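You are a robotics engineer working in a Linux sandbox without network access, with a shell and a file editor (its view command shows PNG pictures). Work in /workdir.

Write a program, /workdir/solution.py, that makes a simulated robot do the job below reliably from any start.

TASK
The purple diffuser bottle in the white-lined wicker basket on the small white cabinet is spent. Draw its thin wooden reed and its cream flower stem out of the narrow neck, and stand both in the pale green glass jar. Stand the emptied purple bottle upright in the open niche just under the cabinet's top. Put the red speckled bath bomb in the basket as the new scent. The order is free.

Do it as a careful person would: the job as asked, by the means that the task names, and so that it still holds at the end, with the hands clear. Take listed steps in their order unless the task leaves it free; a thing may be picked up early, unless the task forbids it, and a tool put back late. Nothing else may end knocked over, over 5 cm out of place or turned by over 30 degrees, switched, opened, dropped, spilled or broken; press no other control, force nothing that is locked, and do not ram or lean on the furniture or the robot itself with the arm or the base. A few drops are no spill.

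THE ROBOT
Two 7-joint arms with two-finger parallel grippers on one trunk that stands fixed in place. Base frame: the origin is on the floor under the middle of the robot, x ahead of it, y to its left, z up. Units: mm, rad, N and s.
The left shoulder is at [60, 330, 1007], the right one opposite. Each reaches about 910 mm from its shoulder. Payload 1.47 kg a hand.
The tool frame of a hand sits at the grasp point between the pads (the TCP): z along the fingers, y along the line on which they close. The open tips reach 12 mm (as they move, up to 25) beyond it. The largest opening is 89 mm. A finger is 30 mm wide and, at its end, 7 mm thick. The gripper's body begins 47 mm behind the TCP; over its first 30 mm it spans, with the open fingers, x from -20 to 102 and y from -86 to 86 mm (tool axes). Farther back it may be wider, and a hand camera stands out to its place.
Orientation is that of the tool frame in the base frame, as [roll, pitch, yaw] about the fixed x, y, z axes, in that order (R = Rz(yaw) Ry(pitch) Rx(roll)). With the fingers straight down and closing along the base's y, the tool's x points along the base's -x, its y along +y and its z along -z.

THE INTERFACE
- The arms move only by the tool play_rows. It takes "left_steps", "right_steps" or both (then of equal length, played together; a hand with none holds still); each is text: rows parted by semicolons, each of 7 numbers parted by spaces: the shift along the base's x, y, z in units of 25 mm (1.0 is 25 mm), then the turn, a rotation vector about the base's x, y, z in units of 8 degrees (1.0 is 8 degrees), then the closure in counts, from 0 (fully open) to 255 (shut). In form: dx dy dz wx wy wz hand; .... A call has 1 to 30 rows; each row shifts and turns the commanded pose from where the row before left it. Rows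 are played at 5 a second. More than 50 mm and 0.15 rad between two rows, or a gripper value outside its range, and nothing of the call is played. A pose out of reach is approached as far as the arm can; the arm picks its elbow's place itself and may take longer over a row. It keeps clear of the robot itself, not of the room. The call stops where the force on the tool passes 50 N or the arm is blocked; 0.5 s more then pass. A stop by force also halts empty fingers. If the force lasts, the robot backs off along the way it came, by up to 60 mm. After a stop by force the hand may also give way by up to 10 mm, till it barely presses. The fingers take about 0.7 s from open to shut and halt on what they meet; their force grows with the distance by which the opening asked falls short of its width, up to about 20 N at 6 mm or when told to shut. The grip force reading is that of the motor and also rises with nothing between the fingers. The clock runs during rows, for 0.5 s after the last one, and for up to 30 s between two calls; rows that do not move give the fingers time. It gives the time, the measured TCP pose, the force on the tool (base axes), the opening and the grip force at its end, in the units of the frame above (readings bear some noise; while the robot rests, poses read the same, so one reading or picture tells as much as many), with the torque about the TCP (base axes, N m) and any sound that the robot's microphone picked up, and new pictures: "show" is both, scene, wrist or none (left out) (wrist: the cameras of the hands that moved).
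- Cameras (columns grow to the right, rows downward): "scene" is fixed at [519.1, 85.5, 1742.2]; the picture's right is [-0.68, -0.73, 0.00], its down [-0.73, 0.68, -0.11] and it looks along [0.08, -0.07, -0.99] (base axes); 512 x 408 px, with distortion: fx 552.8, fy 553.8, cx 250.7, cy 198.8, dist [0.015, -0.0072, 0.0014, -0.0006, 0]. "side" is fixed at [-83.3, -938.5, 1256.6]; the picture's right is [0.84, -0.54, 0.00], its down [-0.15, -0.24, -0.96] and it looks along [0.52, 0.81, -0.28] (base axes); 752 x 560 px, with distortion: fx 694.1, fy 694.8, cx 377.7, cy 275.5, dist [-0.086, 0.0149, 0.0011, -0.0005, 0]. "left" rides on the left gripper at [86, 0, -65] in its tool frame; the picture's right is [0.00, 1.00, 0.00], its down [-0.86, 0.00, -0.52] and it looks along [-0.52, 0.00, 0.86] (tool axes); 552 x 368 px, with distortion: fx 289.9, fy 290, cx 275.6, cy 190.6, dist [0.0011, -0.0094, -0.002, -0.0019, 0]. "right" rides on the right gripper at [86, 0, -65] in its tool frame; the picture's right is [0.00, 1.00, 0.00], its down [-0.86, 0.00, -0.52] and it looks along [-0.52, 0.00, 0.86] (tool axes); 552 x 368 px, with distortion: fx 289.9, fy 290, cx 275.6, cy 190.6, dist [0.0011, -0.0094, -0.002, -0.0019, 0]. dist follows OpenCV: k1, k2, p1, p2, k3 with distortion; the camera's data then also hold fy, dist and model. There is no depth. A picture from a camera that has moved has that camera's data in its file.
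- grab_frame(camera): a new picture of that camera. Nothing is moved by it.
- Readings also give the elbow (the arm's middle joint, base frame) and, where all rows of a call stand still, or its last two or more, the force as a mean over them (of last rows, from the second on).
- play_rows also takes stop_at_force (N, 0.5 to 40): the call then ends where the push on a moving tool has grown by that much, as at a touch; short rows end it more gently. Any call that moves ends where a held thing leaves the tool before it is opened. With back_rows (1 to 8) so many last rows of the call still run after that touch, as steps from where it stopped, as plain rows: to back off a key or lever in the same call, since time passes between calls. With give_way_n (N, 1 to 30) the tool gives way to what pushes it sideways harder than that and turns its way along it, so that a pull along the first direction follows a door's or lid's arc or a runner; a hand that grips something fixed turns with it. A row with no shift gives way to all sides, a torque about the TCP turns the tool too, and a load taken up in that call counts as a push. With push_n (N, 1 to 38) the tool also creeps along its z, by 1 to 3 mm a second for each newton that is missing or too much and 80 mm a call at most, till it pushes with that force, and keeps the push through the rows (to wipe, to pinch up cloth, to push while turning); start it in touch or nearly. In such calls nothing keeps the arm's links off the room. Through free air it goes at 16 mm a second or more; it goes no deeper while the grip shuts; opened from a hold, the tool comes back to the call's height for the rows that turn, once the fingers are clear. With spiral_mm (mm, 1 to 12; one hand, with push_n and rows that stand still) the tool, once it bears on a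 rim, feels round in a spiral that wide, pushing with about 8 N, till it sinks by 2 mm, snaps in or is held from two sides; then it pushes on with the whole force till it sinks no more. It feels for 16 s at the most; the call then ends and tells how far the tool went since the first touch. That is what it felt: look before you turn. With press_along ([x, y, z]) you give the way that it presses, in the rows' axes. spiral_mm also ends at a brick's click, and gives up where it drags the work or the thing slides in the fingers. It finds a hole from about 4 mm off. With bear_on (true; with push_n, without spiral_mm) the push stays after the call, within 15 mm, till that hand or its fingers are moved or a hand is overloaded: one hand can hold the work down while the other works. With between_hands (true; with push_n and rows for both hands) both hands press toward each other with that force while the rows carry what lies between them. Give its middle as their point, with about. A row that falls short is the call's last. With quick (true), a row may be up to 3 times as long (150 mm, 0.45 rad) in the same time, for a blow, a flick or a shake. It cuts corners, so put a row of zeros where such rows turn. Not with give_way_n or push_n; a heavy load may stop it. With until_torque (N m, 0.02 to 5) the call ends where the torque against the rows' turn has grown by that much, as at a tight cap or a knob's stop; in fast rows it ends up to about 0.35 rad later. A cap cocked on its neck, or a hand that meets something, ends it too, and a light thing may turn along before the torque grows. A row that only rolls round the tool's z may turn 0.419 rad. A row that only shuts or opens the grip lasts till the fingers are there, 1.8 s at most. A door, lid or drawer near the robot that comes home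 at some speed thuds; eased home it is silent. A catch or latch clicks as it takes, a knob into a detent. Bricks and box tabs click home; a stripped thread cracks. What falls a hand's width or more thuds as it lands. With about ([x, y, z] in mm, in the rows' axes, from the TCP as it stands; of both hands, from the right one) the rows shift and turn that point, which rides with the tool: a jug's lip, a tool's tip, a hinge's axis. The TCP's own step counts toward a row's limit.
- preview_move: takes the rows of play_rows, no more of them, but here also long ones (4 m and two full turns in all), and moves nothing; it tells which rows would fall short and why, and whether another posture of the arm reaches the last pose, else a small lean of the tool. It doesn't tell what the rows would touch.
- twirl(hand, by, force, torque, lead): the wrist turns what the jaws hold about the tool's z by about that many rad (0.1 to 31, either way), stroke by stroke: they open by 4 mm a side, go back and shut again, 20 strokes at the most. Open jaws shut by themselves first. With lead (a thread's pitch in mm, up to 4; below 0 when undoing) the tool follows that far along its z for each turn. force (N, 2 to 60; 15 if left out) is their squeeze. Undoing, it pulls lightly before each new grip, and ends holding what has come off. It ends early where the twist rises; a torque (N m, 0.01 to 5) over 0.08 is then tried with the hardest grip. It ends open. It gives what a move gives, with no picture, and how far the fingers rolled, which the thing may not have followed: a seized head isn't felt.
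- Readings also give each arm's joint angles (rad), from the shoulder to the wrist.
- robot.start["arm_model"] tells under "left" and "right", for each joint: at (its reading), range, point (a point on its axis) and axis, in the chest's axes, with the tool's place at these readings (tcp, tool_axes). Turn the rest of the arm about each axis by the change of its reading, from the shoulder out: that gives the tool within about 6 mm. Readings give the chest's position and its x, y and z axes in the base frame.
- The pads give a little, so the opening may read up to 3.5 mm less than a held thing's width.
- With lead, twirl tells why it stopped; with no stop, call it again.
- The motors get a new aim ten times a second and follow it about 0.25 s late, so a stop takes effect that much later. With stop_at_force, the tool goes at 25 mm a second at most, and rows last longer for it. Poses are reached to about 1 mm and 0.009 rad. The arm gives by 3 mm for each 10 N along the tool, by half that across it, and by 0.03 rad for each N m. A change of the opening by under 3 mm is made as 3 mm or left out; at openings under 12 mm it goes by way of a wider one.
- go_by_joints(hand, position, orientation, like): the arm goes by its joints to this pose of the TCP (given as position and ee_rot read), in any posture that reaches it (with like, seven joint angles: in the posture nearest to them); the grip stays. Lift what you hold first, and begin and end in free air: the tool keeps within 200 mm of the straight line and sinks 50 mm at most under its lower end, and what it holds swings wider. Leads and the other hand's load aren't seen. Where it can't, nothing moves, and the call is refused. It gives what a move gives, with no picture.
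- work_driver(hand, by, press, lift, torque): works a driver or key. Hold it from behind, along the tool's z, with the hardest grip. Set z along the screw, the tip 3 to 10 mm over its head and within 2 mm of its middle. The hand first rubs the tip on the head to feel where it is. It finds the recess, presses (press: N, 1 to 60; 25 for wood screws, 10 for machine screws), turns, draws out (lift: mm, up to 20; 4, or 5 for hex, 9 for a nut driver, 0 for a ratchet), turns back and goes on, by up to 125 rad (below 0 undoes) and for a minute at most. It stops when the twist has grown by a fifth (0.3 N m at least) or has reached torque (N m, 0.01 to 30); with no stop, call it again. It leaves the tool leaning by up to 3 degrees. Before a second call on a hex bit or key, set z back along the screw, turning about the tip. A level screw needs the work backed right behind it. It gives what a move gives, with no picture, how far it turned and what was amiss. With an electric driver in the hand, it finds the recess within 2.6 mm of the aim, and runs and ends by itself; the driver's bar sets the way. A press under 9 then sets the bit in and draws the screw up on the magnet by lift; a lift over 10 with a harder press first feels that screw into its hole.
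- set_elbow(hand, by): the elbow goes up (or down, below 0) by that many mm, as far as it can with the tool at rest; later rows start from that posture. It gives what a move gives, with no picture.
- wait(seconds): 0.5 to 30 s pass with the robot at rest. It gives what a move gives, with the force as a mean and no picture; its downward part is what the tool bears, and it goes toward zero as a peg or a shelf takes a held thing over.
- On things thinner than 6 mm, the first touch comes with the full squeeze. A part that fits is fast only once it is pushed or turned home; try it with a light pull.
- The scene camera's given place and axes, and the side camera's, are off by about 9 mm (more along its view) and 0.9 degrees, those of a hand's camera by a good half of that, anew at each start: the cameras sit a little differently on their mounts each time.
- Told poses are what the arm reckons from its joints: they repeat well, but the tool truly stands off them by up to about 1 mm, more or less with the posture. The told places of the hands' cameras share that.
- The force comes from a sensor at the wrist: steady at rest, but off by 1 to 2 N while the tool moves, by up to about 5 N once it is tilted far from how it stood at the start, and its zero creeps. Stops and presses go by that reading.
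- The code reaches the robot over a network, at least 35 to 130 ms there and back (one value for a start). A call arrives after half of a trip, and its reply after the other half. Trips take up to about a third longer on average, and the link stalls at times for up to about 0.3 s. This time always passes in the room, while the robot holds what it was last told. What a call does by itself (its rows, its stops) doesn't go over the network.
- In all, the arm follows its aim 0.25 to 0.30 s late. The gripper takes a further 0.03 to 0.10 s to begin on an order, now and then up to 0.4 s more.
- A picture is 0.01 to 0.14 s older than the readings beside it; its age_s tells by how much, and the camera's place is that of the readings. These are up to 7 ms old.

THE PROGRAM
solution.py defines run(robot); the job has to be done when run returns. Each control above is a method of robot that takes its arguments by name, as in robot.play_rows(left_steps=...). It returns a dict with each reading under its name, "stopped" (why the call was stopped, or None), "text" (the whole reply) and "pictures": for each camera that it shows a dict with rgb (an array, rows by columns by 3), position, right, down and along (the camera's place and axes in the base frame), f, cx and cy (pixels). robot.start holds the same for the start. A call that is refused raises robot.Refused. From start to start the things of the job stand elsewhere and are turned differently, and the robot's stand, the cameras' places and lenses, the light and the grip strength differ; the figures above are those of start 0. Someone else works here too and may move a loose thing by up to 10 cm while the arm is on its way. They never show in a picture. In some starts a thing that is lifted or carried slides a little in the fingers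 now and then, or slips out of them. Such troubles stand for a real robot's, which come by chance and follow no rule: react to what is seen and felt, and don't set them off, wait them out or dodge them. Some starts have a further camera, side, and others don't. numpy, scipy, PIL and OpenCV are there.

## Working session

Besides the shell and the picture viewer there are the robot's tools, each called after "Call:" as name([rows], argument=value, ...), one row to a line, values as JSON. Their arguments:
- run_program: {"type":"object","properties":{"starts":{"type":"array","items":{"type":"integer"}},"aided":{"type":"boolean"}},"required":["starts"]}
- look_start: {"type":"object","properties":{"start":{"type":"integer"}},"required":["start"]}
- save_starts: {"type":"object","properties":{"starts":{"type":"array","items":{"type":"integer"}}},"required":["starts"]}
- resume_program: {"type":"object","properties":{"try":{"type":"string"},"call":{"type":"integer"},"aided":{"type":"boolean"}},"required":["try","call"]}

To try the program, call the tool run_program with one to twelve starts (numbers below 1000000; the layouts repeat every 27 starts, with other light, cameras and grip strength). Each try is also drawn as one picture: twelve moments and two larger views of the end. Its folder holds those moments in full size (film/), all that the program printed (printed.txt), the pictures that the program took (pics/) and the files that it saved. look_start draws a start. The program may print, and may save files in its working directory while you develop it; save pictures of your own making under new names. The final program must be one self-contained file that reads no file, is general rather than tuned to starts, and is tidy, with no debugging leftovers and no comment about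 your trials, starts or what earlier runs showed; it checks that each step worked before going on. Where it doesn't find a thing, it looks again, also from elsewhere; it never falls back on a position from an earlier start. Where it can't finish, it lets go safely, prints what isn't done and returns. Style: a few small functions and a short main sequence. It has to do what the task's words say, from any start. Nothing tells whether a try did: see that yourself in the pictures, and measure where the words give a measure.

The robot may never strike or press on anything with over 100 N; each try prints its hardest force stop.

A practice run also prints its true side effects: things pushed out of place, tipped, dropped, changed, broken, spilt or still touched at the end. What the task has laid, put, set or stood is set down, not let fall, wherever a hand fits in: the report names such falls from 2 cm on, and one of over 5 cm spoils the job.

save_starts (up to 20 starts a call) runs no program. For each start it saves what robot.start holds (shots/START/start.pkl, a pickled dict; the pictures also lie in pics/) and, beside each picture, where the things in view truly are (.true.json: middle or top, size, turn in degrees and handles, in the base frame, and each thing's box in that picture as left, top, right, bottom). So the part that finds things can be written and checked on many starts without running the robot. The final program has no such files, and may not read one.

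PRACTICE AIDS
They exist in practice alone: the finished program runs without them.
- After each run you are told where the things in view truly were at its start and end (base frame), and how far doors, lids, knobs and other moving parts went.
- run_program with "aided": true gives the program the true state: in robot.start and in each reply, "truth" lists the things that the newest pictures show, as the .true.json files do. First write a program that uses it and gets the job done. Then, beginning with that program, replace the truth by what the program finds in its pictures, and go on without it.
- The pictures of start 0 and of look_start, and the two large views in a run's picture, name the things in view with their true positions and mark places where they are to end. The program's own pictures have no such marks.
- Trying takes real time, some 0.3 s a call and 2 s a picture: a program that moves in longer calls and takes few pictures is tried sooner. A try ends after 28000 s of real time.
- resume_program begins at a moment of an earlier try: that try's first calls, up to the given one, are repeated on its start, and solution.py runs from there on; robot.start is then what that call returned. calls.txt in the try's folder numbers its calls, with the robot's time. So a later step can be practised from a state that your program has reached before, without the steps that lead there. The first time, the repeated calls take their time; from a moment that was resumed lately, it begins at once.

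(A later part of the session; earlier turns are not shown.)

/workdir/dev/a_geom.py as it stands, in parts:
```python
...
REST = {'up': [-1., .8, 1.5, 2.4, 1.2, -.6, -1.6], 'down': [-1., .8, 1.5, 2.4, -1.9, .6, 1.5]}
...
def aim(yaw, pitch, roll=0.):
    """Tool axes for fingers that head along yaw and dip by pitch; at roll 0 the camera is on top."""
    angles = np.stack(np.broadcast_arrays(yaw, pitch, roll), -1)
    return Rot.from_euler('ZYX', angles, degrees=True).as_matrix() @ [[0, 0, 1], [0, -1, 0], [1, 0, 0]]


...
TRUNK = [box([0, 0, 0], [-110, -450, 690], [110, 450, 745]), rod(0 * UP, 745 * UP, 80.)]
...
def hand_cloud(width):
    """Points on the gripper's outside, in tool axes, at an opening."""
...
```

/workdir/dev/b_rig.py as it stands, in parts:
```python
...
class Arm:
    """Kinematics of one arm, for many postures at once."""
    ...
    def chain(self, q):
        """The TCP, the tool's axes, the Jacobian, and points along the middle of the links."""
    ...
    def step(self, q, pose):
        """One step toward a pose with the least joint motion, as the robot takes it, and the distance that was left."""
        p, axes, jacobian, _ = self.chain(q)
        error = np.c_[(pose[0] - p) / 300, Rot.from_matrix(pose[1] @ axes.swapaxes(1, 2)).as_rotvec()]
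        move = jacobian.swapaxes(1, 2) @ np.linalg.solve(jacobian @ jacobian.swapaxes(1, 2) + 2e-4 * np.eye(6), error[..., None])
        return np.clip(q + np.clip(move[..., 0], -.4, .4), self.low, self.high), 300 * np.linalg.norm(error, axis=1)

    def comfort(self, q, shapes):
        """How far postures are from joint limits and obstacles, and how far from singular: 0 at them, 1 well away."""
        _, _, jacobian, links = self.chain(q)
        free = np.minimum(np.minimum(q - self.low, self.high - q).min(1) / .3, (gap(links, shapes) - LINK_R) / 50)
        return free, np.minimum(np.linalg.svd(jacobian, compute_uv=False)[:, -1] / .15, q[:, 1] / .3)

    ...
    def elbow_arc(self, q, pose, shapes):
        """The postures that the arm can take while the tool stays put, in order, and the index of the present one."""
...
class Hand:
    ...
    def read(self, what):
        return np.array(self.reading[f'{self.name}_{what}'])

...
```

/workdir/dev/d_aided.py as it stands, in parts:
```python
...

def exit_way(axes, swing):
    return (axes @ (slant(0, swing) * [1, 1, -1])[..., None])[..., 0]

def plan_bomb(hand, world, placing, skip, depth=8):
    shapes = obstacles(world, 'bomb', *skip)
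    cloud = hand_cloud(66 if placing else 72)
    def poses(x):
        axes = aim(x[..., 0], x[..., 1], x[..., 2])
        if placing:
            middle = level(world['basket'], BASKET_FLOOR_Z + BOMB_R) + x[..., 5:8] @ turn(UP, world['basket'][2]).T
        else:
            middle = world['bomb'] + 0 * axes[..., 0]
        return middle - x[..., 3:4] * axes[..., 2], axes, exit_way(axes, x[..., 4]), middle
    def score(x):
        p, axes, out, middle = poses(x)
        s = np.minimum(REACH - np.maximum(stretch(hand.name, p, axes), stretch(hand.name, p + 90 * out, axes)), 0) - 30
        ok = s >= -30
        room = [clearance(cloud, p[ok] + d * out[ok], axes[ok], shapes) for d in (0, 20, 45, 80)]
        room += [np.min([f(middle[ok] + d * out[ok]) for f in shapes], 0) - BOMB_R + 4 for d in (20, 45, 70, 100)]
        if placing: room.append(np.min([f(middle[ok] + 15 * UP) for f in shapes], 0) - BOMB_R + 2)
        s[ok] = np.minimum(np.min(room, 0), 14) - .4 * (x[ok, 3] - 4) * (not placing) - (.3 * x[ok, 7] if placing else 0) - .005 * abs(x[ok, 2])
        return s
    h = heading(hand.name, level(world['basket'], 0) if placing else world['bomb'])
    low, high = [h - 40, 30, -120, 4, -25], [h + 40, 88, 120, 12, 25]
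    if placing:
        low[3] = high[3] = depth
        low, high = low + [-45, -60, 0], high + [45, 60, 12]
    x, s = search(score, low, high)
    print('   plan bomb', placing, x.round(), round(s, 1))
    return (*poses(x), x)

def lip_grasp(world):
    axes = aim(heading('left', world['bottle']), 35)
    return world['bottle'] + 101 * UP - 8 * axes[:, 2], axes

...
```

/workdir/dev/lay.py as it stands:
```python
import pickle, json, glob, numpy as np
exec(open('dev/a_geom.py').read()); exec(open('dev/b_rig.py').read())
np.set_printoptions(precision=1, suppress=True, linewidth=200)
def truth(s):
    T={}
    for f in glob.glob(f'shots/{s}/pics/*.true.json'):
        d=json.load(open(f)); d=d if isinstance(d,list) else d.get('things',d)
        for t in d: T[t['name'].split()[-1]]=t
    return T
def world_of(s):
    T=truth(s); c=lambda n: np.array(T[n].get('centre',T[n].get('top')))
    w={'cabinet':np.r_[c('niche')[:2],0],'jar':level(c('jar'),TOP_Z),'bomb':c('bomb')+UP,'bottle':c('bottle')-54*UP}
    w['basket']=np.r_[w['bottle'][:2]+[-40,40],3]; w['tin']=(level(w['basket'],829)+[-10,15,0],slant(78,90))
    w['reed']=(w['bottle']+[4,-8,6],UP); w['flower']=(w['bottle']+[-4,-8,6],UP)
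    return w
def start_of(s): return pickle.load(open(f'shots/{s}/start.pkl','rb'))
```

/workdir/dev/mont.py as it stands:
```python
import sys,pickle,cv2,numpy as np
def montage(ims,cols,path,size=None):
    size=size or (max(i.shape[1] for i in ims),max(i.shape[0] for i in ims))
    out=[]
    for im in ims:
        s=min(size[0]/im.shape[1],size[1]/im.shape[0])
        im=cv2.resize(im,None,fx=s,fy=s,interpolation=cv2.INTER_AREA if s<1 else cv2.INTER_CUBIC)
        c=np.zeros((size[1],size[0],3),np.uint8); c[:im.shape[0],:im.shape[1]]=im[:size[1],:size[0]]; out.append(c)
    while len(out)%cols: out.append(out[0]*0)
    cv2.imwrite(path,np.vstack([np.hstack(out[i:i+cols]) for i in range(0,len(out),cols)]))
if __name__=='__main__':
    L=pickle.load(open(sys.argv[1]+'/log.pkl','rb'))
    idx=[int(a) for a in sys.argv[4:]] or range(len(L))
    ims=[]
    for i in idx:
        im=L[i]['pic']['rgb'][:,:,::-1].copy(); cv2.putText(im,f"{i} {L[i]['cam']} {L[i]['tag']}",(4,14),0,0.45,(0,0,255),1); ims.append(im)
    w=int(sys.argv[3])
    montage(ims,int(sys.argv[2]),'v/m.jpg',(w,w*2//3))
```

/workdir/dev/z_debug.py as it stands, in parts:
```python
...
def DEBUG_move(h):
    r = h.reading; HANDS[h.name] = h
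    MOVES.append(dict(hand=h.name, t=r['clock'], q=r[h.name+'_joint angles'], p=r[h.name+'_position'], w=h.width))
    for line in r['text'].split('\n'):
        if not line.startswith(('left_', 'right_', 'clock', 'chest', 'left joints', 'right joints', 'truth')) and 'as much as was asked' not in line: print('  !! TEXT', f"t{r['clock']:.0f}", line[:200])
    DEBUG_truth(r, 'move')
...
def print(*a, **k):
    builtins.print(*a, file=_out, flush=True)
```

```bash
cd /workdir; cat > dev/s4.py <<'E'
exec(open('dev/lay.py').read())
st=start_of(0); a=Arm(st,'left'); pose=(np.array([500.,220,1160]),aim(-22,32))
def solve(q,pose):
    q=np.array([q],float)
    for _ in range(25): q,l=a.step(q,pose)
    return q[0]
q=solve([-.6,.6,1.2,2.2,.9,-.4,-1.2],pose); arc,at=a.elbow_arc(q,pose,TRUNK)
for q in arc[::3]: print(q.round(2).tolist(),np.round(a.comfort(q[None],TRUNK),1).ravel(),a.chain(q[None])[3][0,3].round())
q=solve([-.6,.6,1.2,2.2,-2,.4,1.8],pose); arc,at=a.elbow_arc(q,pose,TRUNK); print()
for q in arc[::3]: print(q.round(2).tolist(),np.round(a.comfort(q[None],TRUNK),1).ravel(),a.chain(q[None])[3][0,3].round())
E
python3 dev/s4.py
```

```text
[-0.73, 0.12, 1.34, 2.95, 1.36, -0.1, -1.41] [0.7 0.4] [ 129.  322. 1296.]
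[-1.35, -0.19, 1.97, 2.58, 1.66, 0.21, -1.46] [ 1.9 -0.6] [  91.  247. 1291.]
[-1.14, 0.23, 1.73, 3.03, 1.03, -0.21, -0.87] [0.4 0.4] [ 131.  361. 1294.]

[-0.98, 1.89, 2.55, 2.47, -1.86, 1.78, 0.72] [0.6 3. ] [248. 555. 957.]
[-1.22, 1.7, 2.43, 2.46, -1.72, 1.51, 0.77] [1.2 3.1] [ 194.  595. 1007.]
[-1.44, 1.49, 2.35, 2.45, -1.58, 1.23, 0.78] [1.9 3.1] [ 134.  612. 1067.]
[-1.66, 1.27, 2.32, 2.46, -1.43, 0.94, 0.77] [2.3 2.8] [  74.  601. 1128.]
[-1.88, 1.06, 2.35, 2.47, -1.25, 0.68, 0.7] [2.3 2.3] [  22.  568. 1182.]
[-2.11, 0.9, 2.43, 2.5, -1.02, 0.47, 0.56] [2.1 2.1] [ -15.  523. 1221.]
[-2.31, 0.8, 2.56, 2.54, -0.74, 0.34, 0.37] [1.6 2.1] [ -39.  481. 1243.]
[-2.48, 0.74, 2.71, 2.57, -0.43, 0.27, 0.15] [1.1 2.2] [ -54.  447. 1255.]
[-2.62, 0.71, 2.86, 2.59, -0.12, 0.24, -0.08] [0.6 2.3] [ -65.  418. 1262.]
```

```bash
cd /workdir; cat > dev/s4.py <<'E'
exec(open('dev/lay.py').read())
st=start_of(0); a=Arm(st,'left'); pose=(np.array([500.,200,1120]),aim(-22,30))
def solve(q,pose):
    q=np.array([q],float)
    for _ in range(25): q,l=a.step(q,pose)
    return q[0]
for g in ([-1.2,.9,2,2.5,1.4,-.7,-1.7],[-1.2,.9,2.,2.5,-1.6,.7,1.3]):
  q=solve(g,pose); arc,at=a.elbow_arc(q,pose,TRUNK); print()
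  for q in arc[::4]: print(q.round(2).tolist(),np.round(a.comfort(q[None],TRUNK),1).ravel(),a.chain(q[None])[3][0,3].round())
E
python3 dev/s4.py
```

```text
[-0.89, 1.34, 2.34, 2.34, 1.32, -1.51, -2.0] [0.5 2.8] [ 265.  521. 1109.]
[-1.19, 1.05, 2.32, 2.35, 1.5, -1.14, -1.93] [1.7 2.2] [ 183.  534. 1184.]
[-1.53, 0.78, 2.41, 2.35, 1.7, -0.79, -1.94] [2.1 1.5] [ 102.  506. 1243.]
[-1.88, 0.6, 2.59, 2.31, 1.97, -0.54, -2.1] [1.6 1.1] [  47.  460. 1274.]
[-2.16, 0.5, 2.73, 2.24, 2.32, -0.41, -2.42] [1.1 1.1] [  22.  424. 1287.]
[-2.36, 0.45, 2.8, 2.18, 2.71, -0.36, -2.82] [0.8 1.2] [  12.  402. 1292.]

[-1.12, 1.91, 2.37, 2.58, -1.93, 1.61, 0.77] [0.5 2.7] [220. 573. 946.]
[-1.4, 1.6, 2.26, 2.56, -1.76, 1.25, 0.86] [1.5 3. ] [ 151.  612. 1032.]
[-1.66, 1.26, 2.23, 2.55, -1.61, 0.86, 0.91] [2.  2.5] [  77.  602. 1126.]
[-1.95, 0.96, 2.3, 2.56, -1.42, 0.49, 0.88] [2.  1.7] [  16.  548. 1204.]
[-2.25, 0.75, 2.46, 2.59, -1.13, 0.21, 0.72] [1.9 1.4] [ -21.  482. 1249.]
[-2.47, 0.67, 2.66, 2.65, -0.74, 0.08, 0.43] [1.3 1.5] [ -39.  439. 1265.]
[-2.6, 0.65, 2.83, 2.69, -0.3, 0.04, 0.09] [0.7 1.8] [ -50.  414. 1270.]
```

```bash
cd /workdir; cat > dev/s4.py <<'E'
exec(open('dev/lay.py').read())
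st=start_of(0); a=Arm(st,'left')
up=np.array([-1.4,.9,2.35,2.35,1.6,-.9,-1.9]); down=np.array([-1.8,1.1,2.25,2.55,-1.5,.65,.9])
for q in (up,down):
    p,ax=a.chain(q[None])[:2]; print(p.round(),Rot.from_matrix(ax[0]@aim(0,0).T).as_euler('ZYX',degrees=True))
Q0=np.array([start_of(s)[h+'_joint angles'] for s in range(27) for h in ('left','right')])
cl=hand_cloud(89)[::7]
def show(vias):
    for u,v in zip(vias,vias[1:]):
        path=np.linspace(u+0*v,v+0*u,9).reshape(9,-1,7); P=np.array([a.chain(q)[0] for q in path]); 
        pts=np.concatenate([(cl@np.swapaxes(a.chain(q)[1],1,2)+a.chain(q)[0][:,None]).reshape(-1,3) for q in path])
        line=np.linspace(P[0],P[-1],9); print('  dev',np.linalg.norm(P-line,axis=-1).max().round(),'sink',(np.minimum(P[0,:,2],P[-1,:,2])-P[:,:,2].min(0)).max().round(),'cloud min',pts.min(0).round(),'max',pts.max(0).round(),'end',P[-1,0].round())
for via in ([0,0,.1,2.2,0,1.3,-.5],[0,0,.1,2.3,.3,1.,-.7],[-.3,0,.4,2.3,.5,.7,-.9],[-.6,0,.7,2.2,.5,.5,-1.],[-.6,0,.7,2.4,.5,.9,-1.]):
    print(via); show([Q0,np.array(via,float),up])
print('flip'); show([up,(up+down)/2,down]); show([up,down])
E
python3 dev/s4.py
```

```text
[[ 508.  207. 1123.]] [-22.6  28.9  -3. ]
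[[ 498.  196. 1121.]] [-23.2  30.   -1.2]
[0, 0, 0.1, 2.2, 0, 1.3, -0.5]
  dev 57.0 sink 0.0 cloud min [211.   3. 878.] max [ 569.  358. 1489.] end [418. 294. 903.]
  dev 253.0 sink 57.0 cloud min [292.   3. 816.] max [ 614.  358. 1297.] end [ 508.  207. 1123.]
[0, 0, 0.1, 2.3, 0.3, 1.0, -0.7]
  dev 67.0 sink 0.0 cloud min [211.   3. 852.] max [ 560.  346. 1489.] end [454. 241. 879.]
  dev 209.0 sink 41.0 cloud min [292.  27. 808.] max [ 605.  341. 1297.] end [ 508.  207. 1123.]
[-0.3, 0, 0.4, 2.3, 0.5, 0.7, -0.9]
  dev 94.0 sink 0.0 cloud min [211.   3. 881.] max [ 613.  352. 1489.] end [531. 234. 905.]
  dev 164.0 sink 30.0 cloud min [292.  59. 850.] max [ 625.  352. 1297.] end [ 508.  207. 1123.]
[-0.6, 0, 0.7, 2.2, 0.5, 0.5, -1.0]
  dev 113.0 sink 0.0 cloud min [211.   2. 953.] max [ 658.  358. 1489.] end [608. 250. 975.]
  dev 131.0 sink 26.0 cloud min [292.  86. 928.] max [ 672.  358. 1297.] end [ 508.  207. 1123.]
[-0.6, 0, 0.7, 2.4, 0.5, 0.9, -1.0]
  dev 80.0 sink 0.0 cloud min [211.   3. 826.] max [ 541.  348. 1489.] end [441. 221. 856.]
  dev 161.0 sink 8.0 cloud min [292.  47. 817.] max [ 605.  348. 1297.] end [ 508.  207. 1123.]
flip
  dev 72.0 sink 0.0 cloud min [ 292.   71. 1101.] max [ 591.  388. 1402.] end [ 489.  112. 1300.]
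  dev 65.0 sink 0.0 cloud min [ 284.   58. 1101.] max [ 541.  384. 1402.] end [ 498.  196. 1121.]
  dev 200.0 sink 0.0 cloud min [ 284.   58. 1101.] max [ 590.  388. 1402.] end [ 498.  196. 1121.]
```

```bash
cd /workdir; cat >> dev/s4.py <<'E'
print('----')
from scipy.optimize import minimize
qm=Q0.mean(0)
def env(vias):
    path=np.concatenate([np.linspace(u,v,9) for u,v in zip(vias,vias[1:])]); p,ax,_,_=a.chain(path)
    pts=(cl@np.swapaxes(ax,1,2)+p[:,None]).reshape(-1,3); P=p.reshape(-1,9,3)
    dev=np.linalg.norm(P-np.linspace(P[:,0],P[:,-1],9,axis=1),axis=-1).max()
    return max(pts[:,0].max()-560,0)+max(1070-pts[:,2].min(),0)+max(70-pts[:,1].min(),0)+.3*dev+max(pts[:,1].max()-450,0)+3*np.abs(np.diff(vias,axis=0)).sum()
r=minimize(lambda x:env(np.array([qm,x[:7],x[7:],up])),np.r_[[.1,0,.1,1.6,0,1.6,-.5],[-1,.5,1.6,1.9,.8,.5,-1.2]],method='Powell',options=dict(maxfev=6000))
v=r.x.round(1).reshape(2,7); print(r.fun,v.tolist()); show([Q0,*v,up])
r=minimize(lambda x:env(np.array([qm,x,up])),[-.4,.1,.5,1.6,0,1.2,-.5],method='Powell',options=dict(maxfev=3000))
v=r.x.round(1); print(r.fun,v.tolist()); show([Q0,v,up])
E
python3 dev/s4.py | sed -n '/----/,$p'
```

```text
----
187.0162094163723 [[-0.4, 0.0, 0.5, 1.7, 0.6, 1.4, -2.0], [-1.2, 0.3, 1.6, 2.0, 1.2, 0.4, -1.3]]
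  dev 79.0 sink 10.0 cloud min [ 211.    3. 1068.] max [ 607.  346. 1491.] end [ 538.  151. 1129.]
  dev 46.0 sink 16.0 cloud min [ 473.   50. 1078.] max [ 689.  344. 1405.] end [ 639.   95. 1120.]
  dev 42.0 sink 9.0 cloud min [ 292.   53. 1080.] max [ 688.  344. 1297.] end [ 508.  207. 1123.]
281.61932586151556 [-0.5, -0.0, 0.5, 1.6, 0.1, 1.2, -0.5]
  dev 87.0 sink 3.0 cloud min [ 211.    3. 1068.] max [ 686.  382. 1501.] end [ 611.  310. 1161.]
  dev 199.0 sink 35.0 cloud min [ 292.   62. 1061.] max [ 731.  382. 1457.] end [ 508.  207. 1123.]
```

```bash
cd /workdir; python3 - <<'E'
s=open('dev/s4.py').read(); s=s[:s.index('for via in')]+s[s.index("print('----')"):s.index('r=minimize')]+'''
for x0 in ([-.4,0,.5,1.7,0,1.7,-1,-1.5,.5,1.8,2.,-.5,1.6,0],[0,0,.1,1.8,0,1.8,-1,-1.6,.3,1.7,2.,-.3,1.8,0]):
  r=minimize(lambda x:env(np.array([qm,x[:7],x[7:],down])),x0,method='Powell',options=dict(maxfev=6000))
  v=r.x.round(1).reshape(2,7); print(r.fun,v.tolist()); show([Q0,*v,down])
r=minimize(lambda x:env(np.array([qm,x,down])),[-.6,0,.7,1.8,0,1.8,-.5],method='Powell',options=dict(maxfev=3000))
v=r.x.round(1); print(r.fun,v.tolist()); show([Q0,v,down])
'''
open('dev/s5.py','w').write(s)
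E
python3 dev/s5.py | sed -n '/----/,$p'
```

```text
----
146.38472779826688 [[-0.4, -0.4, 0.5, 1.7, -0.2, 1.6, -0.3], [-1.0, 0.5, 1.8, 1.5, -0.3, 1.6, -0.1]]
  dev 69.0 sink 0.0 cloud min [ 211.    3. 1068.] max [ 536.  361. 1537.] end [ 445.  311. 1235.]
  dev 99.0 sink 62.0 cloud min [ 356.   48. 1088.] max [ 598.  361. 1525.] end [ 487.  110. 1166.]
  dev 101.0 sink 32.0 cloud min [ 284.   50. 1069.] max [ 630.  326. 1457.] end [ 498.  196. 1121.]
114.54783475802547 [[0.2, -0.2, -0.0, 1.4, -0.2, 2.1, -2.4], [-1.0, 0.6, 2.0, 1.4, -0.2, 2.0, 2.8]]
  dev 48.0 sink 0.0 cloud min [ 211.    3. 1068.] max [ 491.  378. 1532.] end [ 382.  316. 1250.]
  dev 124.0 sink 91.0 cloud min [ 305.   61. 1105.] max [ 566.  370. 1532.] end [ 376.  132. 1216.]
  dev 118.0 sink 13.0 cloud min [ 284.   93. 1073.] max [ 579.  330. 1505.] end [ 498.  196. 1121.]
314.8562150897521 [-0.4, -0.3, 0.7, 1.9, 0.1, 1.6, -1.9]
  dev 82.0 sink 0.0 cloud min [ 208.    3. 1067.] max [ 486.  346. 1489.] end [ 411.  187. 1089.]
  dev 240.0 sink 215.0 cloud min [284.  82. 860.] max [ 561.  326. 1378.] end [ 498.  196. 1121.]
```

```bash
cd /workdir; python3 - <<'E'
s=open('dev/s4.py').read(); s=s[:s.index('for via in')]+'''
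print('----')
for V in ([[.2,0,0,1.5,0,1.9,-2.4],[-1.4,0,1.6,1.5,0,1.9,-2.4],[-1.6,.6,2.2,1.7,-.5,1.9,-2.4],[-1.8,.9,2.3,2.2,-.9,1.4,.5]],
          [[.2,0,0,1.5,0,1.8,-2.4],[-1.6,.1,1.8,1.5,0,1.8,-1.4],[-1.7,.8,2.3,2.,-.7,1.7,.3]],
          [[.3,-.1,-.2,1.5,0,1.8,-2.4],[-1.6,.2,1.8,1.6,-.2,1.8,-1.2],[-1.8,.8,2.2,2.1,-.8,1.5,.5]],
          [[.2,-.1,0,1.5,0,1.8,-2.4],[-1.7,.3,1.9,1.7,-.3,1.8,-.5]]):
    print(V); show([Q0,*np.array(V),down])
'''
open('dev/s5.py','w').write(s)
E
python3 dev/s5.py | sed -n '/----/,$p'
```

```text
----
[[0.2, 0, 0, 1.5, 0, 1.9, -2.4], [-1.4, 0, 1.6, 1.5, 0, 1.9, -2.4], [-1.6, 0.6, 2.2, 1.7, -0.5, 1.9, -2.4], [-1.8, 0.9, 2.3, 2.2, -0.9, 1.4, 0.5]]
  dev 57.0 sink 0.0 cloud min [ 211.    3. 1068.] max [ 553.  349. 1489.] end [ 451.  251. 1143.]
  dev 0.0 sink 0.0 cloud min [ 382.  178. 1120.] max [ 553.  308. 1434.] end [ 451.  251. 1143.]
  dev 19.0 sink 13.0 cloud min [ 329.  178. 1108.] max [ 553.  364. 1454.] end [ 429.  304. 1156.]
  dev 16.0 sink 0.0 cloud min [ 329.  210. 1060.] max [ 559.  394. 1454.] end [ 479.  325. 1084.]
  dev 35.0 sink 0.0 cloud min [ 284.  145. 1060.] max [ 566.  394. 1381.] end [ 498.  196. 1121.]
[[0.2, 0, 0, 1.5, 0, 1.8, -2.4], [-1.6, 0.1, 1.8, 1.5, 0, 1.8, -1.4], [-1.7, 0.8, 2.3, 2.0, -0.7, 1.7, 0.3]]
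  dev 59.0 sink 0.0 cloud min [ 211.    3. 1068.] max [ 559.  347. 1490.] end [ 476.  246. 1146.]
  dev 19.0 sink 13.0 cloud min [ 397.  148. 1111.] max [ 572.  330. 1448.] end [ 476.  260. 1155.]
  dev 23.0 sink 4.0 cloud min [ 363.  156. 1087.] max [ 560.  383. 1448.] end [ 439.  318. 1107.]
  dev 61.0 sink 11.0 cloud min [ 284.  145. 1070.] max [ 572.  384. 1410.] end [ 498.  196. 1121.]
[[0.3, -0.1, -0.2, 1.5, 0, 1.8, -2.4], [-1.6, 0.2, 1.8, 1.6, -0.2, 1.8, -1.2], [-1.8, 0.8, 2.2, 2.1, -0.8, 1.5, 0.5]]
  dev 43.0 sink 0.0 cloud min [ 211.    3. 1068.] max [ 531.  353. 1497.] end [ 467.  292. 1187.]
  dev 44.0 sink 19.0 cloud min [ 386.  184. 1075.] max [ 585.  378. 1487.] end [ 469.  321. 1121.]
  dev 25.0 sink 3.0 cloud min [ 393.  211. 1042.] max [ 577.  431. 1404.] end [ 475.  362. 1065.]
  dev 49.0 sink 0.0 cloud min [ 284.  145. 1042.] max [ 583.  431. 1369.] end [ 498.  196. 1121.]
[[0.2, -0.1, 0, 1.5, 0, 1.8, -2.4], [-1.7, 0.3, 1.9, 1.7, -0.3, 1.8, -0.5]]
  dev 53.0 sink 0.0 cloud min [ 211.    3. 1068.] max [ 525.  349. 1499.] end [ 461.  249. 1187.]
  dev 61.0 sink 25.0 cloud min [ 373.  159. 1045.] max [ 606.  411. 1487.] end [ 452.  353. 1098.]
  dev 115.0 sink 52.0 cloud min [ 284.  145. 1018.] max [ 614.  433. 1376.] end [ 498.  196. 1121.]
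```

```bash
cd /workdir; for s in 1 2 4 5; do echo "== $s"; grep -n 'plan bomb True' runs/008_start$s/trace.txt | tail -1;  awk '/plan bomb True/{n=NR} {a[NR]=$0} END{for(i=n;i<=NR;i++)print a[i]}' runs/008_start$s/trace.txt | grep -v 'route\|posture\|refus' | cut -c1-150 | head -24 | tail -14; done; python3 - <<'E'
import pickle,sys
sys.path.insert(0,'dev')
from mont import montage
ims=[]
for s in (1,2,4):
    L=pickle.load(open(f'runs/008_start{s}/log.pkl','rb'))
    for tag,cam in (('bomb over','right'),('bomb down','left'),('bomb in','right')):
        ims.append([l for l in L if l['tag']==tag and l['cam']==cam][-1]['pic']['rgb'][:,:,::-1])
montage(ims,3,'v/m.jpg',(480,320))
E
```

```text
== 1
166:   plan bomb True [ 56.  67. -32.   4.  18.   7. -41.   0.] -1.3
   t217 r at [ 617.  116. 1040.] err 1.7 0.3 q [ 0.8  0.4 -0.2  1.7 -0.2  0.3  0.3] F [2.3, 0.7, -2.8] w 58.7 g 27.7
  !! via rest
   t230 r at [671. 159. 918.] err 2.4 0.4 q [ 0.8  1.  -0.4  0.9  0.6  1.  -1.1] F [1.3, 0.4, -1.5] w 58.7 g 28.1
   t232 r at [689. 157. 842.] err 3.5 0.3 q [ 0.8  1.2 -0.4  0.8  0.7  0.9 -1.2] F [3.7, 1.5, 2.6] w 58.7 g 28.1
   t233 r at [689. 157. 842.] err 22.4 0.5 q [ 0.8  1.2 -0.4  0.8  0.6  0.9 -1.2] F [2.2, 0.3, 0.6] w 58.7 g 27.9
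   touch True
  !! t234 move: bomb [690. 160. 838.] -> [688. 169. 817.] yaw -2.0 tilt 10 z [783.0, 851.0]
  !! t234 move: basket [685. 202. 826.] -> [682. 200. 826.] yaw 2.0 tilt 0 z [782.0, 870.0]
  !! t234 move: tin [675. 217. 829.] -> [673. 216. 829.] yaw -10.0 tilt 0 z [787.0, 871.0]
  !! t236 move: bomb [688. 169. 817.] -> [683. 170. 815.] yaw -2.0 tilt 0 z [787.0, 844.0]
   t236 r at [672. 157. 917.] err 0.8 0.3 q [ 0.8  1.  -0.4  0.9  0.6  1.  -1.1] F [1.6, 0.6, -0.9] w 67.0 g 0.1
  !! via rest
   t244 r at [ 523.  -90. 1086.] err 1.1 0.1 q [ 1.6 -0.6 -1.   2.6  0.3 -0.3 -0.8] F [3.4, 0.5, -0.9] w 67.0 g 0.0

== 2
149:   plan bomb True [ 17.  61.  -6.   8.  15. -25. -40.   0.] -3.5
   t213 r at [ 614.  -42. 1333.] err 1.3 0.3 q [ 1.3  0.9 -2.1  0.9  1.2  1.6  0.4] F [2.3, 0.7, -1.7] w 59.6 g 28.1
   t216 r at [ 790. -113.  918.] err 0.9 0.3 q [ 0.8  1.7 -2.2  1.   2.   1.6  0.1] F [1.2, 0.1, -1.4] w 59.2 g 28.4
   t219 r at [ 684.   38. 1040.] err 0.6 0.2 q [ 1.3  1.8 -2.2  1.6  2.3  1.6 -0.6] F [2.1, 1.1, -1.5] w 59.6 g 28.5
   t221 r at [735.  76. 921.] err 0.3 0.4 q [ 1.   1.7 -2.2  1.   2.1  1.5 -0.2] F [1.8, 0.6, -1.7] w 59.2 g 27.6
   t223 r at [753.  81. 846.] err 3.7 0.4 q [ 1.   1.8 -2.2  0.9  2.2  1.4 -0.2] F [0.7, 2.6, 3.3] w 59.2 g 27.7
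   t224 r at [754.  82. 845.] err 21.8 0.5 q [ 1.   1.8 -2.1  0.9  2.1  1.3 -0.2] F [2.7, 2.2, 0.6] w 59.2 g 28.0
   touch True
  !! t226 move: bomb [756.  82. 837.] -> [763.  77. 815.] yaw 34.0 tilt 0 z [787.0, 844.0]
  !! t226 move: basket [785. 123. 826.] -> [784. 119. 826.] yaw 1.0 tilt None z None
  !! t226 move: tin [775. 138. 829.] -> [773. 136. 829.] yaw -19.0 tilt 0 z [787.0, 871.0]
   t228 r at [734.  76. 920.] err 1.2 0.4 q [ 1.   1.7 -2.2  1.   2.1  1.5 -0.2] F [1.7, 0.6, -0.4] w 65.9 g 0.1
  !! via rest
   t235 r at [ 624. -171. 1086.] err 0.6 0.5 q [ 1.4  1.5 -2.   2.3  2.4  1.8 -1.4] F [1.8, 2.2, -0.1] w 65.9 g 0.1

== 4
131:   plan bomb True [ 39.  82. -33.   9.  -8.   5. -41.  11.] 6.5
   t160 r at [ 691. -162.  887.] err 0.7 0.2 q [ 2.2 -1.1 -2.   2.  -1.2 -0.  -0.1] F [0.5, -0.3, -1.3] w 59.8 g 26.8
   t163 r at [ 614.   16. 1039.] err 1.0 0.3 q [ 2.6 -0.4 -1.9  1.9 -1.   0.4  0.8] F [0.0, -0.4, -1.2] w 59.0 g 25.8
   t165 r at [ 592.   16. 1155.] err 0.6 0.2 q [ 1.9 -0.1 -1.3  2.  -0.3  0.3  0.2] F [0.2, -0.2, -1.5] w 59.0 g 26.3
   t168 r at [ 614.   16. 1040.] err 0.2 0.1 q [ 1.3  0.2 -0.8  2.   0.4  0.2 -0.2] F [0.4, -0.6, -1.3] w 59.0 g 25.8
   t170 r at [677.  39. 933.] err 1.1 0.2 q [ 0.7  0.9 -0.4  0.8  0.4  1.3 -0.9] F [-0.3, -0.2, -1.5] w 59.0 g 26.2
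   t173 r at [690.  57. 854.] err 1.4 0.1 q [ 0.7  1.1 -0.4  0.8  0.4  1.2 -0.8] F [-0.3, -0.1, -0.9] w 59.0 g 26.1
   t175 r at [691.  60. 834.] err 0.9 0.1 q [ 0.7  1.1 -0.4  0.8  0.4  1.2 -0.8] F [-0.3, 0.0, -1.0] w 59.0 g 26.0
   touch False
  !! t176 move: bomb [692.  59. 823.] -> [695.  73. 816.] yaw 154.0 tilt 77 z [773.0, 859.0]
  !! t178 move: bomb [695.  73. 816.] -> [698.  70. 816.] yaw 152.0 tilt 75 z [775.0, 856.0]
   t178 r at [677.  40. 932.] err 0.3 0.1 q [ 0.7  0.9 -0.5  0.8  0.4  1.3 -0.9] F [0.0, -0.1, -0.1] w 65.9 g 0.1
  !! via rest
   t185 r at [ 526. -188. 1085.] err 0.8 0.6 q [ 1.3 -0.8 -1.   2.7  0.1 -0.1 -0.9] F [0.4, -0.5, -0.2] w 65.9 g 0.2

== 5
131:   plan bomb True [ 15.  70. -72.  11.  18.  27. -52.   1.] 4.8
   t171 r at [ 688.  -29. 1040.] err 2.4 0.5 q [-1.7 -0.8  1.7  1.7  1.4  0.8 -0.9] F [-0.5, 1.1, -1.9] w 58.8 g 27.8
   t174 r at [731.  40. 919.] err 1.8 0.5 q [-2.2 -1.2  1.9  0.9  1.1  1.2 -1.3] F [0.5, 0.6, -0.7] w 58.8 g 27.5
   t176 r at [756.  21. 846.] err 0.5 0.4 q [-2.2 -1.3  2.   0.8  1.1  1.1 -1.4] F [-0.4, 0.2, -1.3] w 58.8 g 27.9
   t178 r at [761.  18. 829.] err 2.2 0.1 q [-2.3 -1.4  2.   0.8  1.2  1.1 -1.4] F [-0.7, 1.7, 3.2] w 58.8 g 27.7
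   touch False
  !! t179 move: bomb [765.  19. 818.] -> [769.  12. 817.] yaw 41.0 tilt 7 z [783.0, 850.0]
  !! t181 move: bomb [769.  12. 817.] -> [773.  11. 815.] yaw 41.0 tilt 0 z [787.0, 844.0]
   t181 r at [731.  39. 920.] err 0.7 0.2 q [-2.2 -1.2  1.9  0.9  1.1  1.2 -1.3] F [-0.3, 1.0, -0.3] w 66.0 g 0.0
   t185 r at [ 522.  128. 1407.] err 1.6 0.2 q [-1.5 -0.7  1.4  0.9  0.8  1.2 -1.2] F [-0.8, 1.6, -0.7] w 66.0 g 0.0
   t187 r at [ 501. -110. 1587.] err 1.3 0.2 q [-0.8 -0.2  0.9  0.9  0.5  1.1 -1.2] F [-0.7, 2.2, -1.2] w 66.0 g 0.0
   t189 r at [ 721. -147. 1342.] err 2.4 0.2 q [-0.1  0.4  0.4  0.9  0.2  1.  -1.1] F [-0.3, 1.8, -0.6] w 66.0 g 0.0
   t191 r at [730.  39. 922.] err 2.2 0.3 q [ 0.5  0.9 -0.   1.  -0.1  0.9 -1. ] F [0.3, 0.5, 0.5] w 66.0 g 0.0
   t194 r at [ 576. -222. 1086.] err 0.8 0.4 q [-0.2 -0.3  0.2  2.3  1.6  0.8 -1.9] F [-0.1, 1.7, -0.2] w 66.0 g 0.1
```

View /workdir/v/m.jpg

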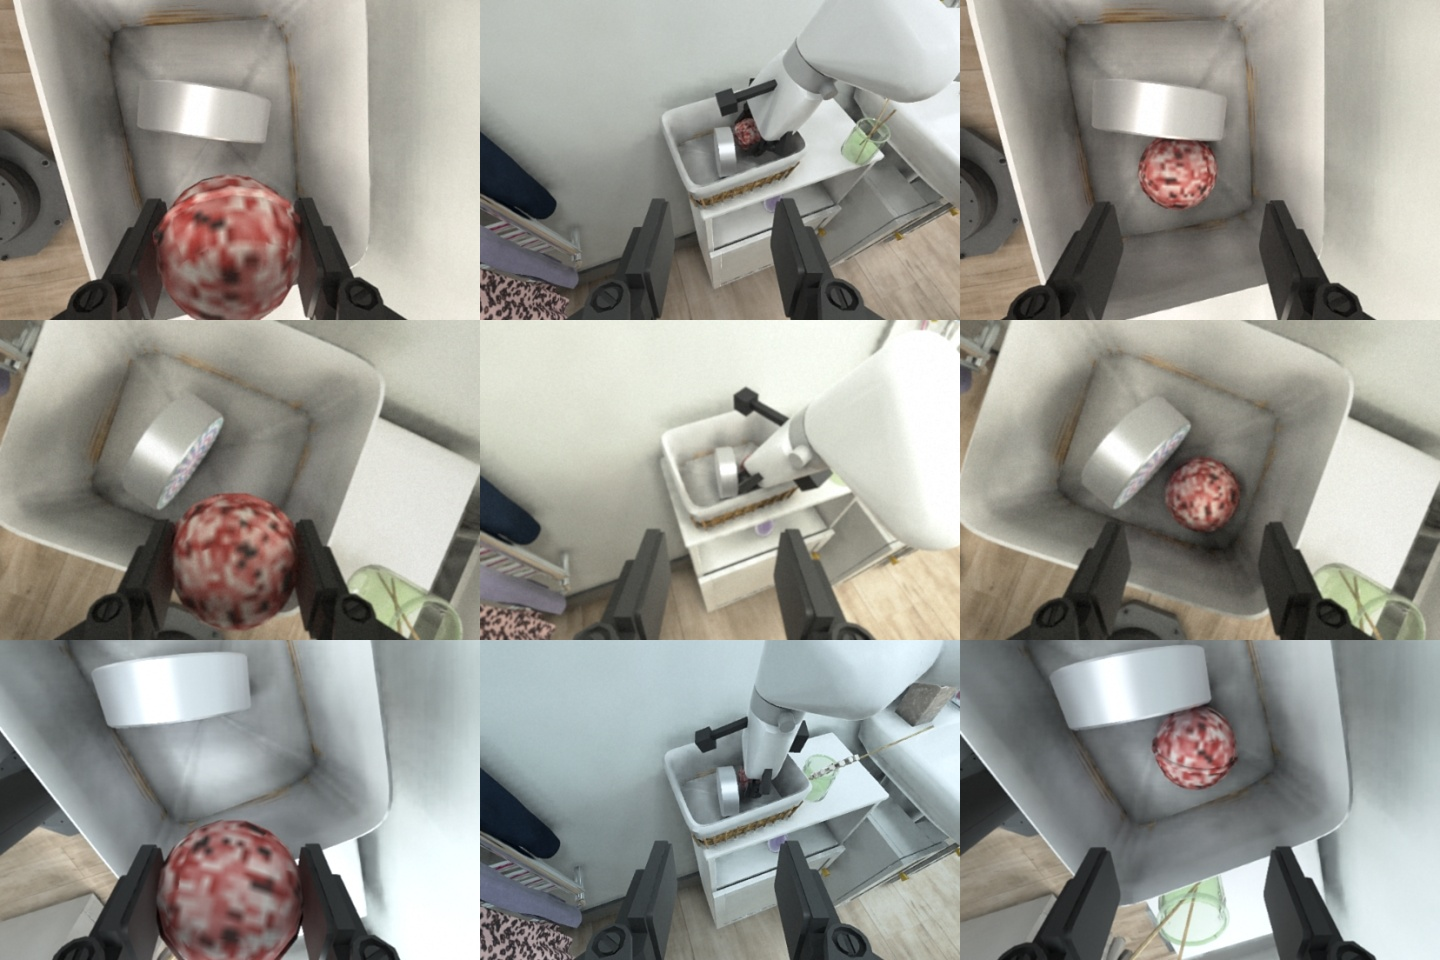

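```bash
cd /workdir
cat > dev/s6.py <<'E'
exec(open('dev/lay.py').read())
src=open('dev/d_aided.py').read(); exec(src[src.index('def exit_way'):src.index('def lip_grasp')].replace("    print('   plan bomb', placing, x.round(), round(s, 1))\n","    print(' ',hand.name[0], x.round().astype(int), round(s, 1),end='')\n"))
class H: pass
for s in (0,1,2,3,5,8,10,13,15,16,18,21,23,25,26):
    w=world_of(s); print(s,w['basket'][:2],end='')
    for n in ('right','left'):
        h=H(); h.name=n; plan_bomb(h,w,True,['reed','flower','bottle'],8)
    print()
E
time python3 dev/s6.py
```

```text
0 [685. 124.]  r [ 49  80 -26   8  -1   6 -43  10] 5.8  l [ 11  86 116   8  -7   7 -43   0] 6.7
1 [685. 202.]  r [ 30  64 -41   8  19  25 -38   0] 0.9  l [ 18  87  89   8  -9   6 -44   0] 6.5
2 [785. 123.]  r [ 37  53 -16   8  11  16 -43   0] -3.5  l [  4  70 -66   8  -2  22 -41   1] 3.2
3 [785. 125.]  r [ 46  49 -53   8   7  23 -46   0] -3.4  l [  4  70 -60   8  -3  21 -47   1] 4.0
5 [735.  68.]  r [ -7  69  54   8   7  24 -43   7] 4.3  l [-59  75  12   8   3  12 -53   6] 7.1
8 [735. 115.]  r [ 37  67 -47   8   9  24 -43   1] 2.9  l [-53  79  12   8  10  12 -48   7] 7.4
10 [685. 203.]  r [ 32  65 -42   8  11  23 -38   0] 1.6  l [ 17  88  86   8  -3   5 -44   1] 6.7
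13 [735. 160.]  r [ 36  56 -50   8  12  34 -34   0] -1.5  l [ 14  85 118   8  -7   8 -43   0] 6.5
15 [585. 115.]  r [ 27  87 -51   8  -9   5 -42   9] 8.4  l [ -9  86  78   8  -4   7 -52   0] 6.3
16 [785. 138.]  r [  7  47   5   8  24 -31 -52   2] -3.3  l [ -18   70 -117    8  -23   25  -42    5] 3.4
18 [735. 147.]  r [  6  56 -58   8  10  35 -55   0] -1.6  l [-52  78  13   8  10  12 -48   7] 7.7
21 [735. 114.]  r [ 23  68 -55   8  11  26 -49   1] 2.5  l [-53  79  12   8  10  12 -48   7] 7.4
23 [785. 160.]  r [ 10  37   5   8  16 -11 -60   1] -4.4  l [  3  72 -91   8   3  26 -44   1] 5.5
25 [735. 113.]  r [ 19  68 -45   8  15  20 -42   1] 3.3  l [-51  75  15   8  10  14 -51   9] 7.1
26 [785. 157.]  r [  0  33  32   8  25 -15 -47   0] -4.2  l [  8  72  97   8  11  25 -44   1] 5.0
real	1m3.199s
user	1m0.385s
sys	0m2.316s
```

```bash
cd /workdir; cat > dev/data.py <<'E'
import pickle,glob,numpy as np,sys
sys.path.insert(0,'dev')
from mont import montage
def runs(*pre): return [r for p in pre for r in sorted(glob.glob(f'runs/{p}_*'))]
def load(r):
    L=pickle.load(open(r+'/log.pkl','rb')); T={}
    for l in L:
        for t in l['truth'] or []:
            n=t['name'].split()[-1]
            if 'centre' in t or n=='niche': T[n]=t
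            elif n not in T or 'centre' not in T[n]: T[n]=t
        l['T']=dict(T); l['seen']={t['name'].split()[-1] for t in l['truth'] or []}
    return L
E
python3 - <<'E'
exec(open('dev/data.py').read())
ims=[]
for r in runs('007','008'):
    L=load(r)
    for cam in ('left','right'):
        ims.append([l for l in L if l['tag']=='reed survey' and l['cam']==cam][0]['pic']['rgb'][:,:,::-1])
montage(ims,4,'v/m.jpg',(480,320))
E
```

```text
(no output)
```

View /workdir/v/m.jpg

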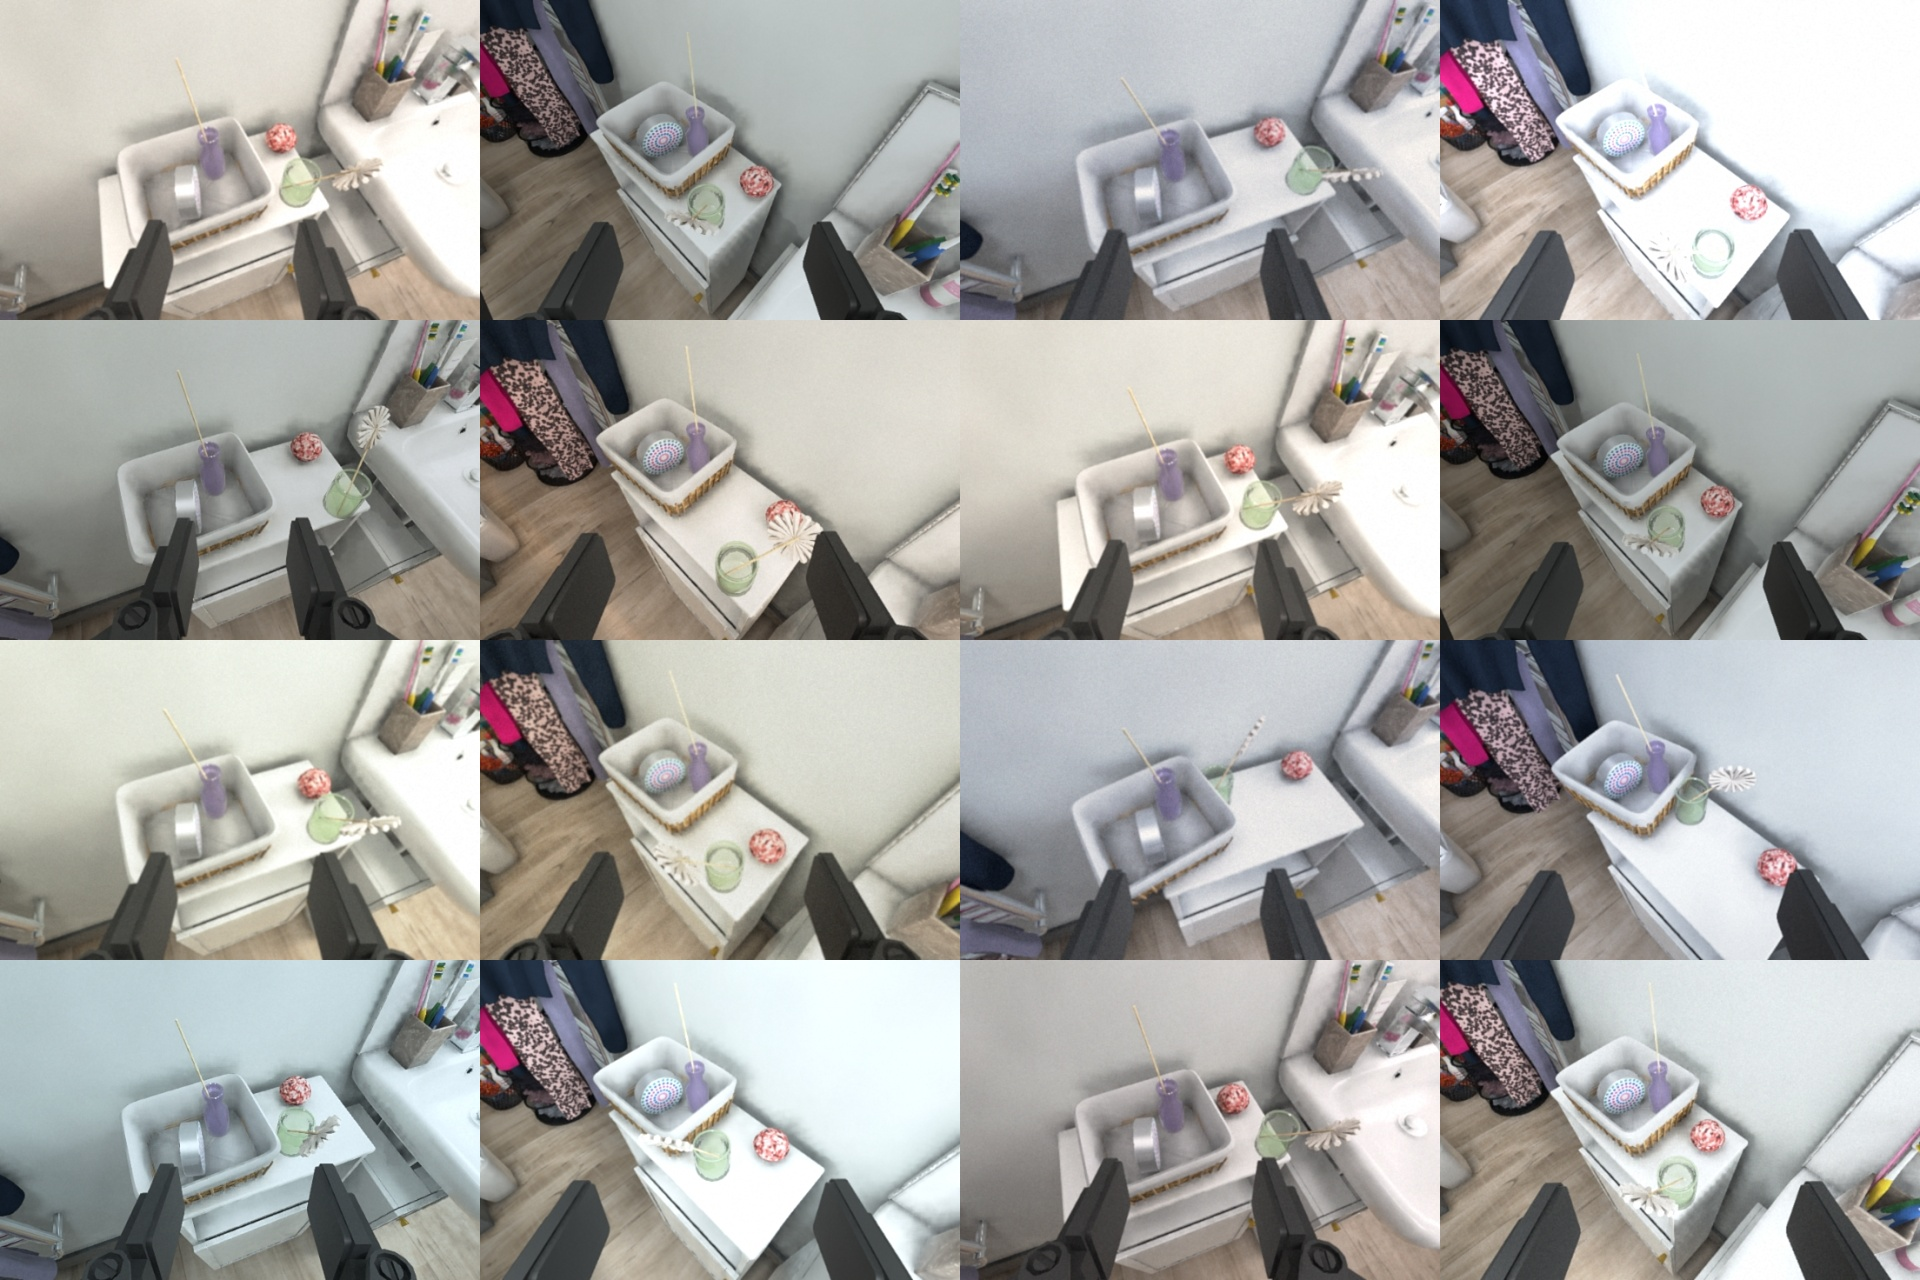

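```bash
cd /workdir; python3 - <<'E'
exec(open('dev/data.py').read())
ims=[]
for r in ['runs/007_start23','runs/007_start15','runs/008_start2','runs/008_start4']:
    L=load(r)
    for tag,cam in (('flower pre','left'),('flower hover','right'),('reed pre','left'),('reed hover','right')):
        ims.append([l for l in L if l['tag']==tag and l['cam']==cam][0]['pic']['rgb'][:,:,::-1])
montage(ims,4,'v/m.jpg',(480,320))
L=load('runs/007_start23')
print([(l['tag'],round(l['pic']['rgb'].mean()),round(np.median(l['pic']['rgb'])),round((l['pic']['rgb'].min(2)>=250).mean(),2)) for l in L if l['cam']=='right'])
E
```

```text
[('flower survey', 197, 233, np.float64(0.41)), ('flower pre', 182, 207, np.float64(0.1)), ('flower shut', 185, 211, np.float64(0.11)), ('flower lifted', 191, 219, np.float64(0.26)), ('flower bg', 161, 161, np.float64(0.05)), ('flower hover', 174, 176, np.float64(0.1)), ('flower over', 165, 165, np.float64(0.07)), ('flower leaned', 183, 192, np.float64(0.16)), ('flower clear', 171, 174, np.float64(0.11)), ('reed survey', 200, 239, np.float64(0.43)), ('reed pre', 193, 221, np.float64(0.23)), ('reed shut', 195, 223, np.float64(0.33)), ('reed lifted', 198, 231, np.float64(0.38)), ('reed bg', 169, 170, np.float64(0.09)), ('reed hover', 176, 177, np.float64(0.1)), ('reed over', 166, 165, np.float64(0.07)), ('reed leaned', 166, 176, np.float64(0.11)), ('reed clear', 173, 177, np.float64(0.12)), ('bottle survey', 199, 235, np.float64(0.41)), ('bottle station', 170, 172, np.float64(0.1)), ('bottle take', 160, 166, np.float64(0.06)), ('both', 136, 122, np.float64(0.21)), ('bottle passed', 175, 182, np.float64(0.06)), ('niche front', 165, 162, np.float64(0.08)), ('bottle down', 145, 130, np.float64(0.04)), ('bottle stands', 155, 154, np.float64(0.02)), ('bomb survey',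 200, 237, np.float64(0.41))]
```

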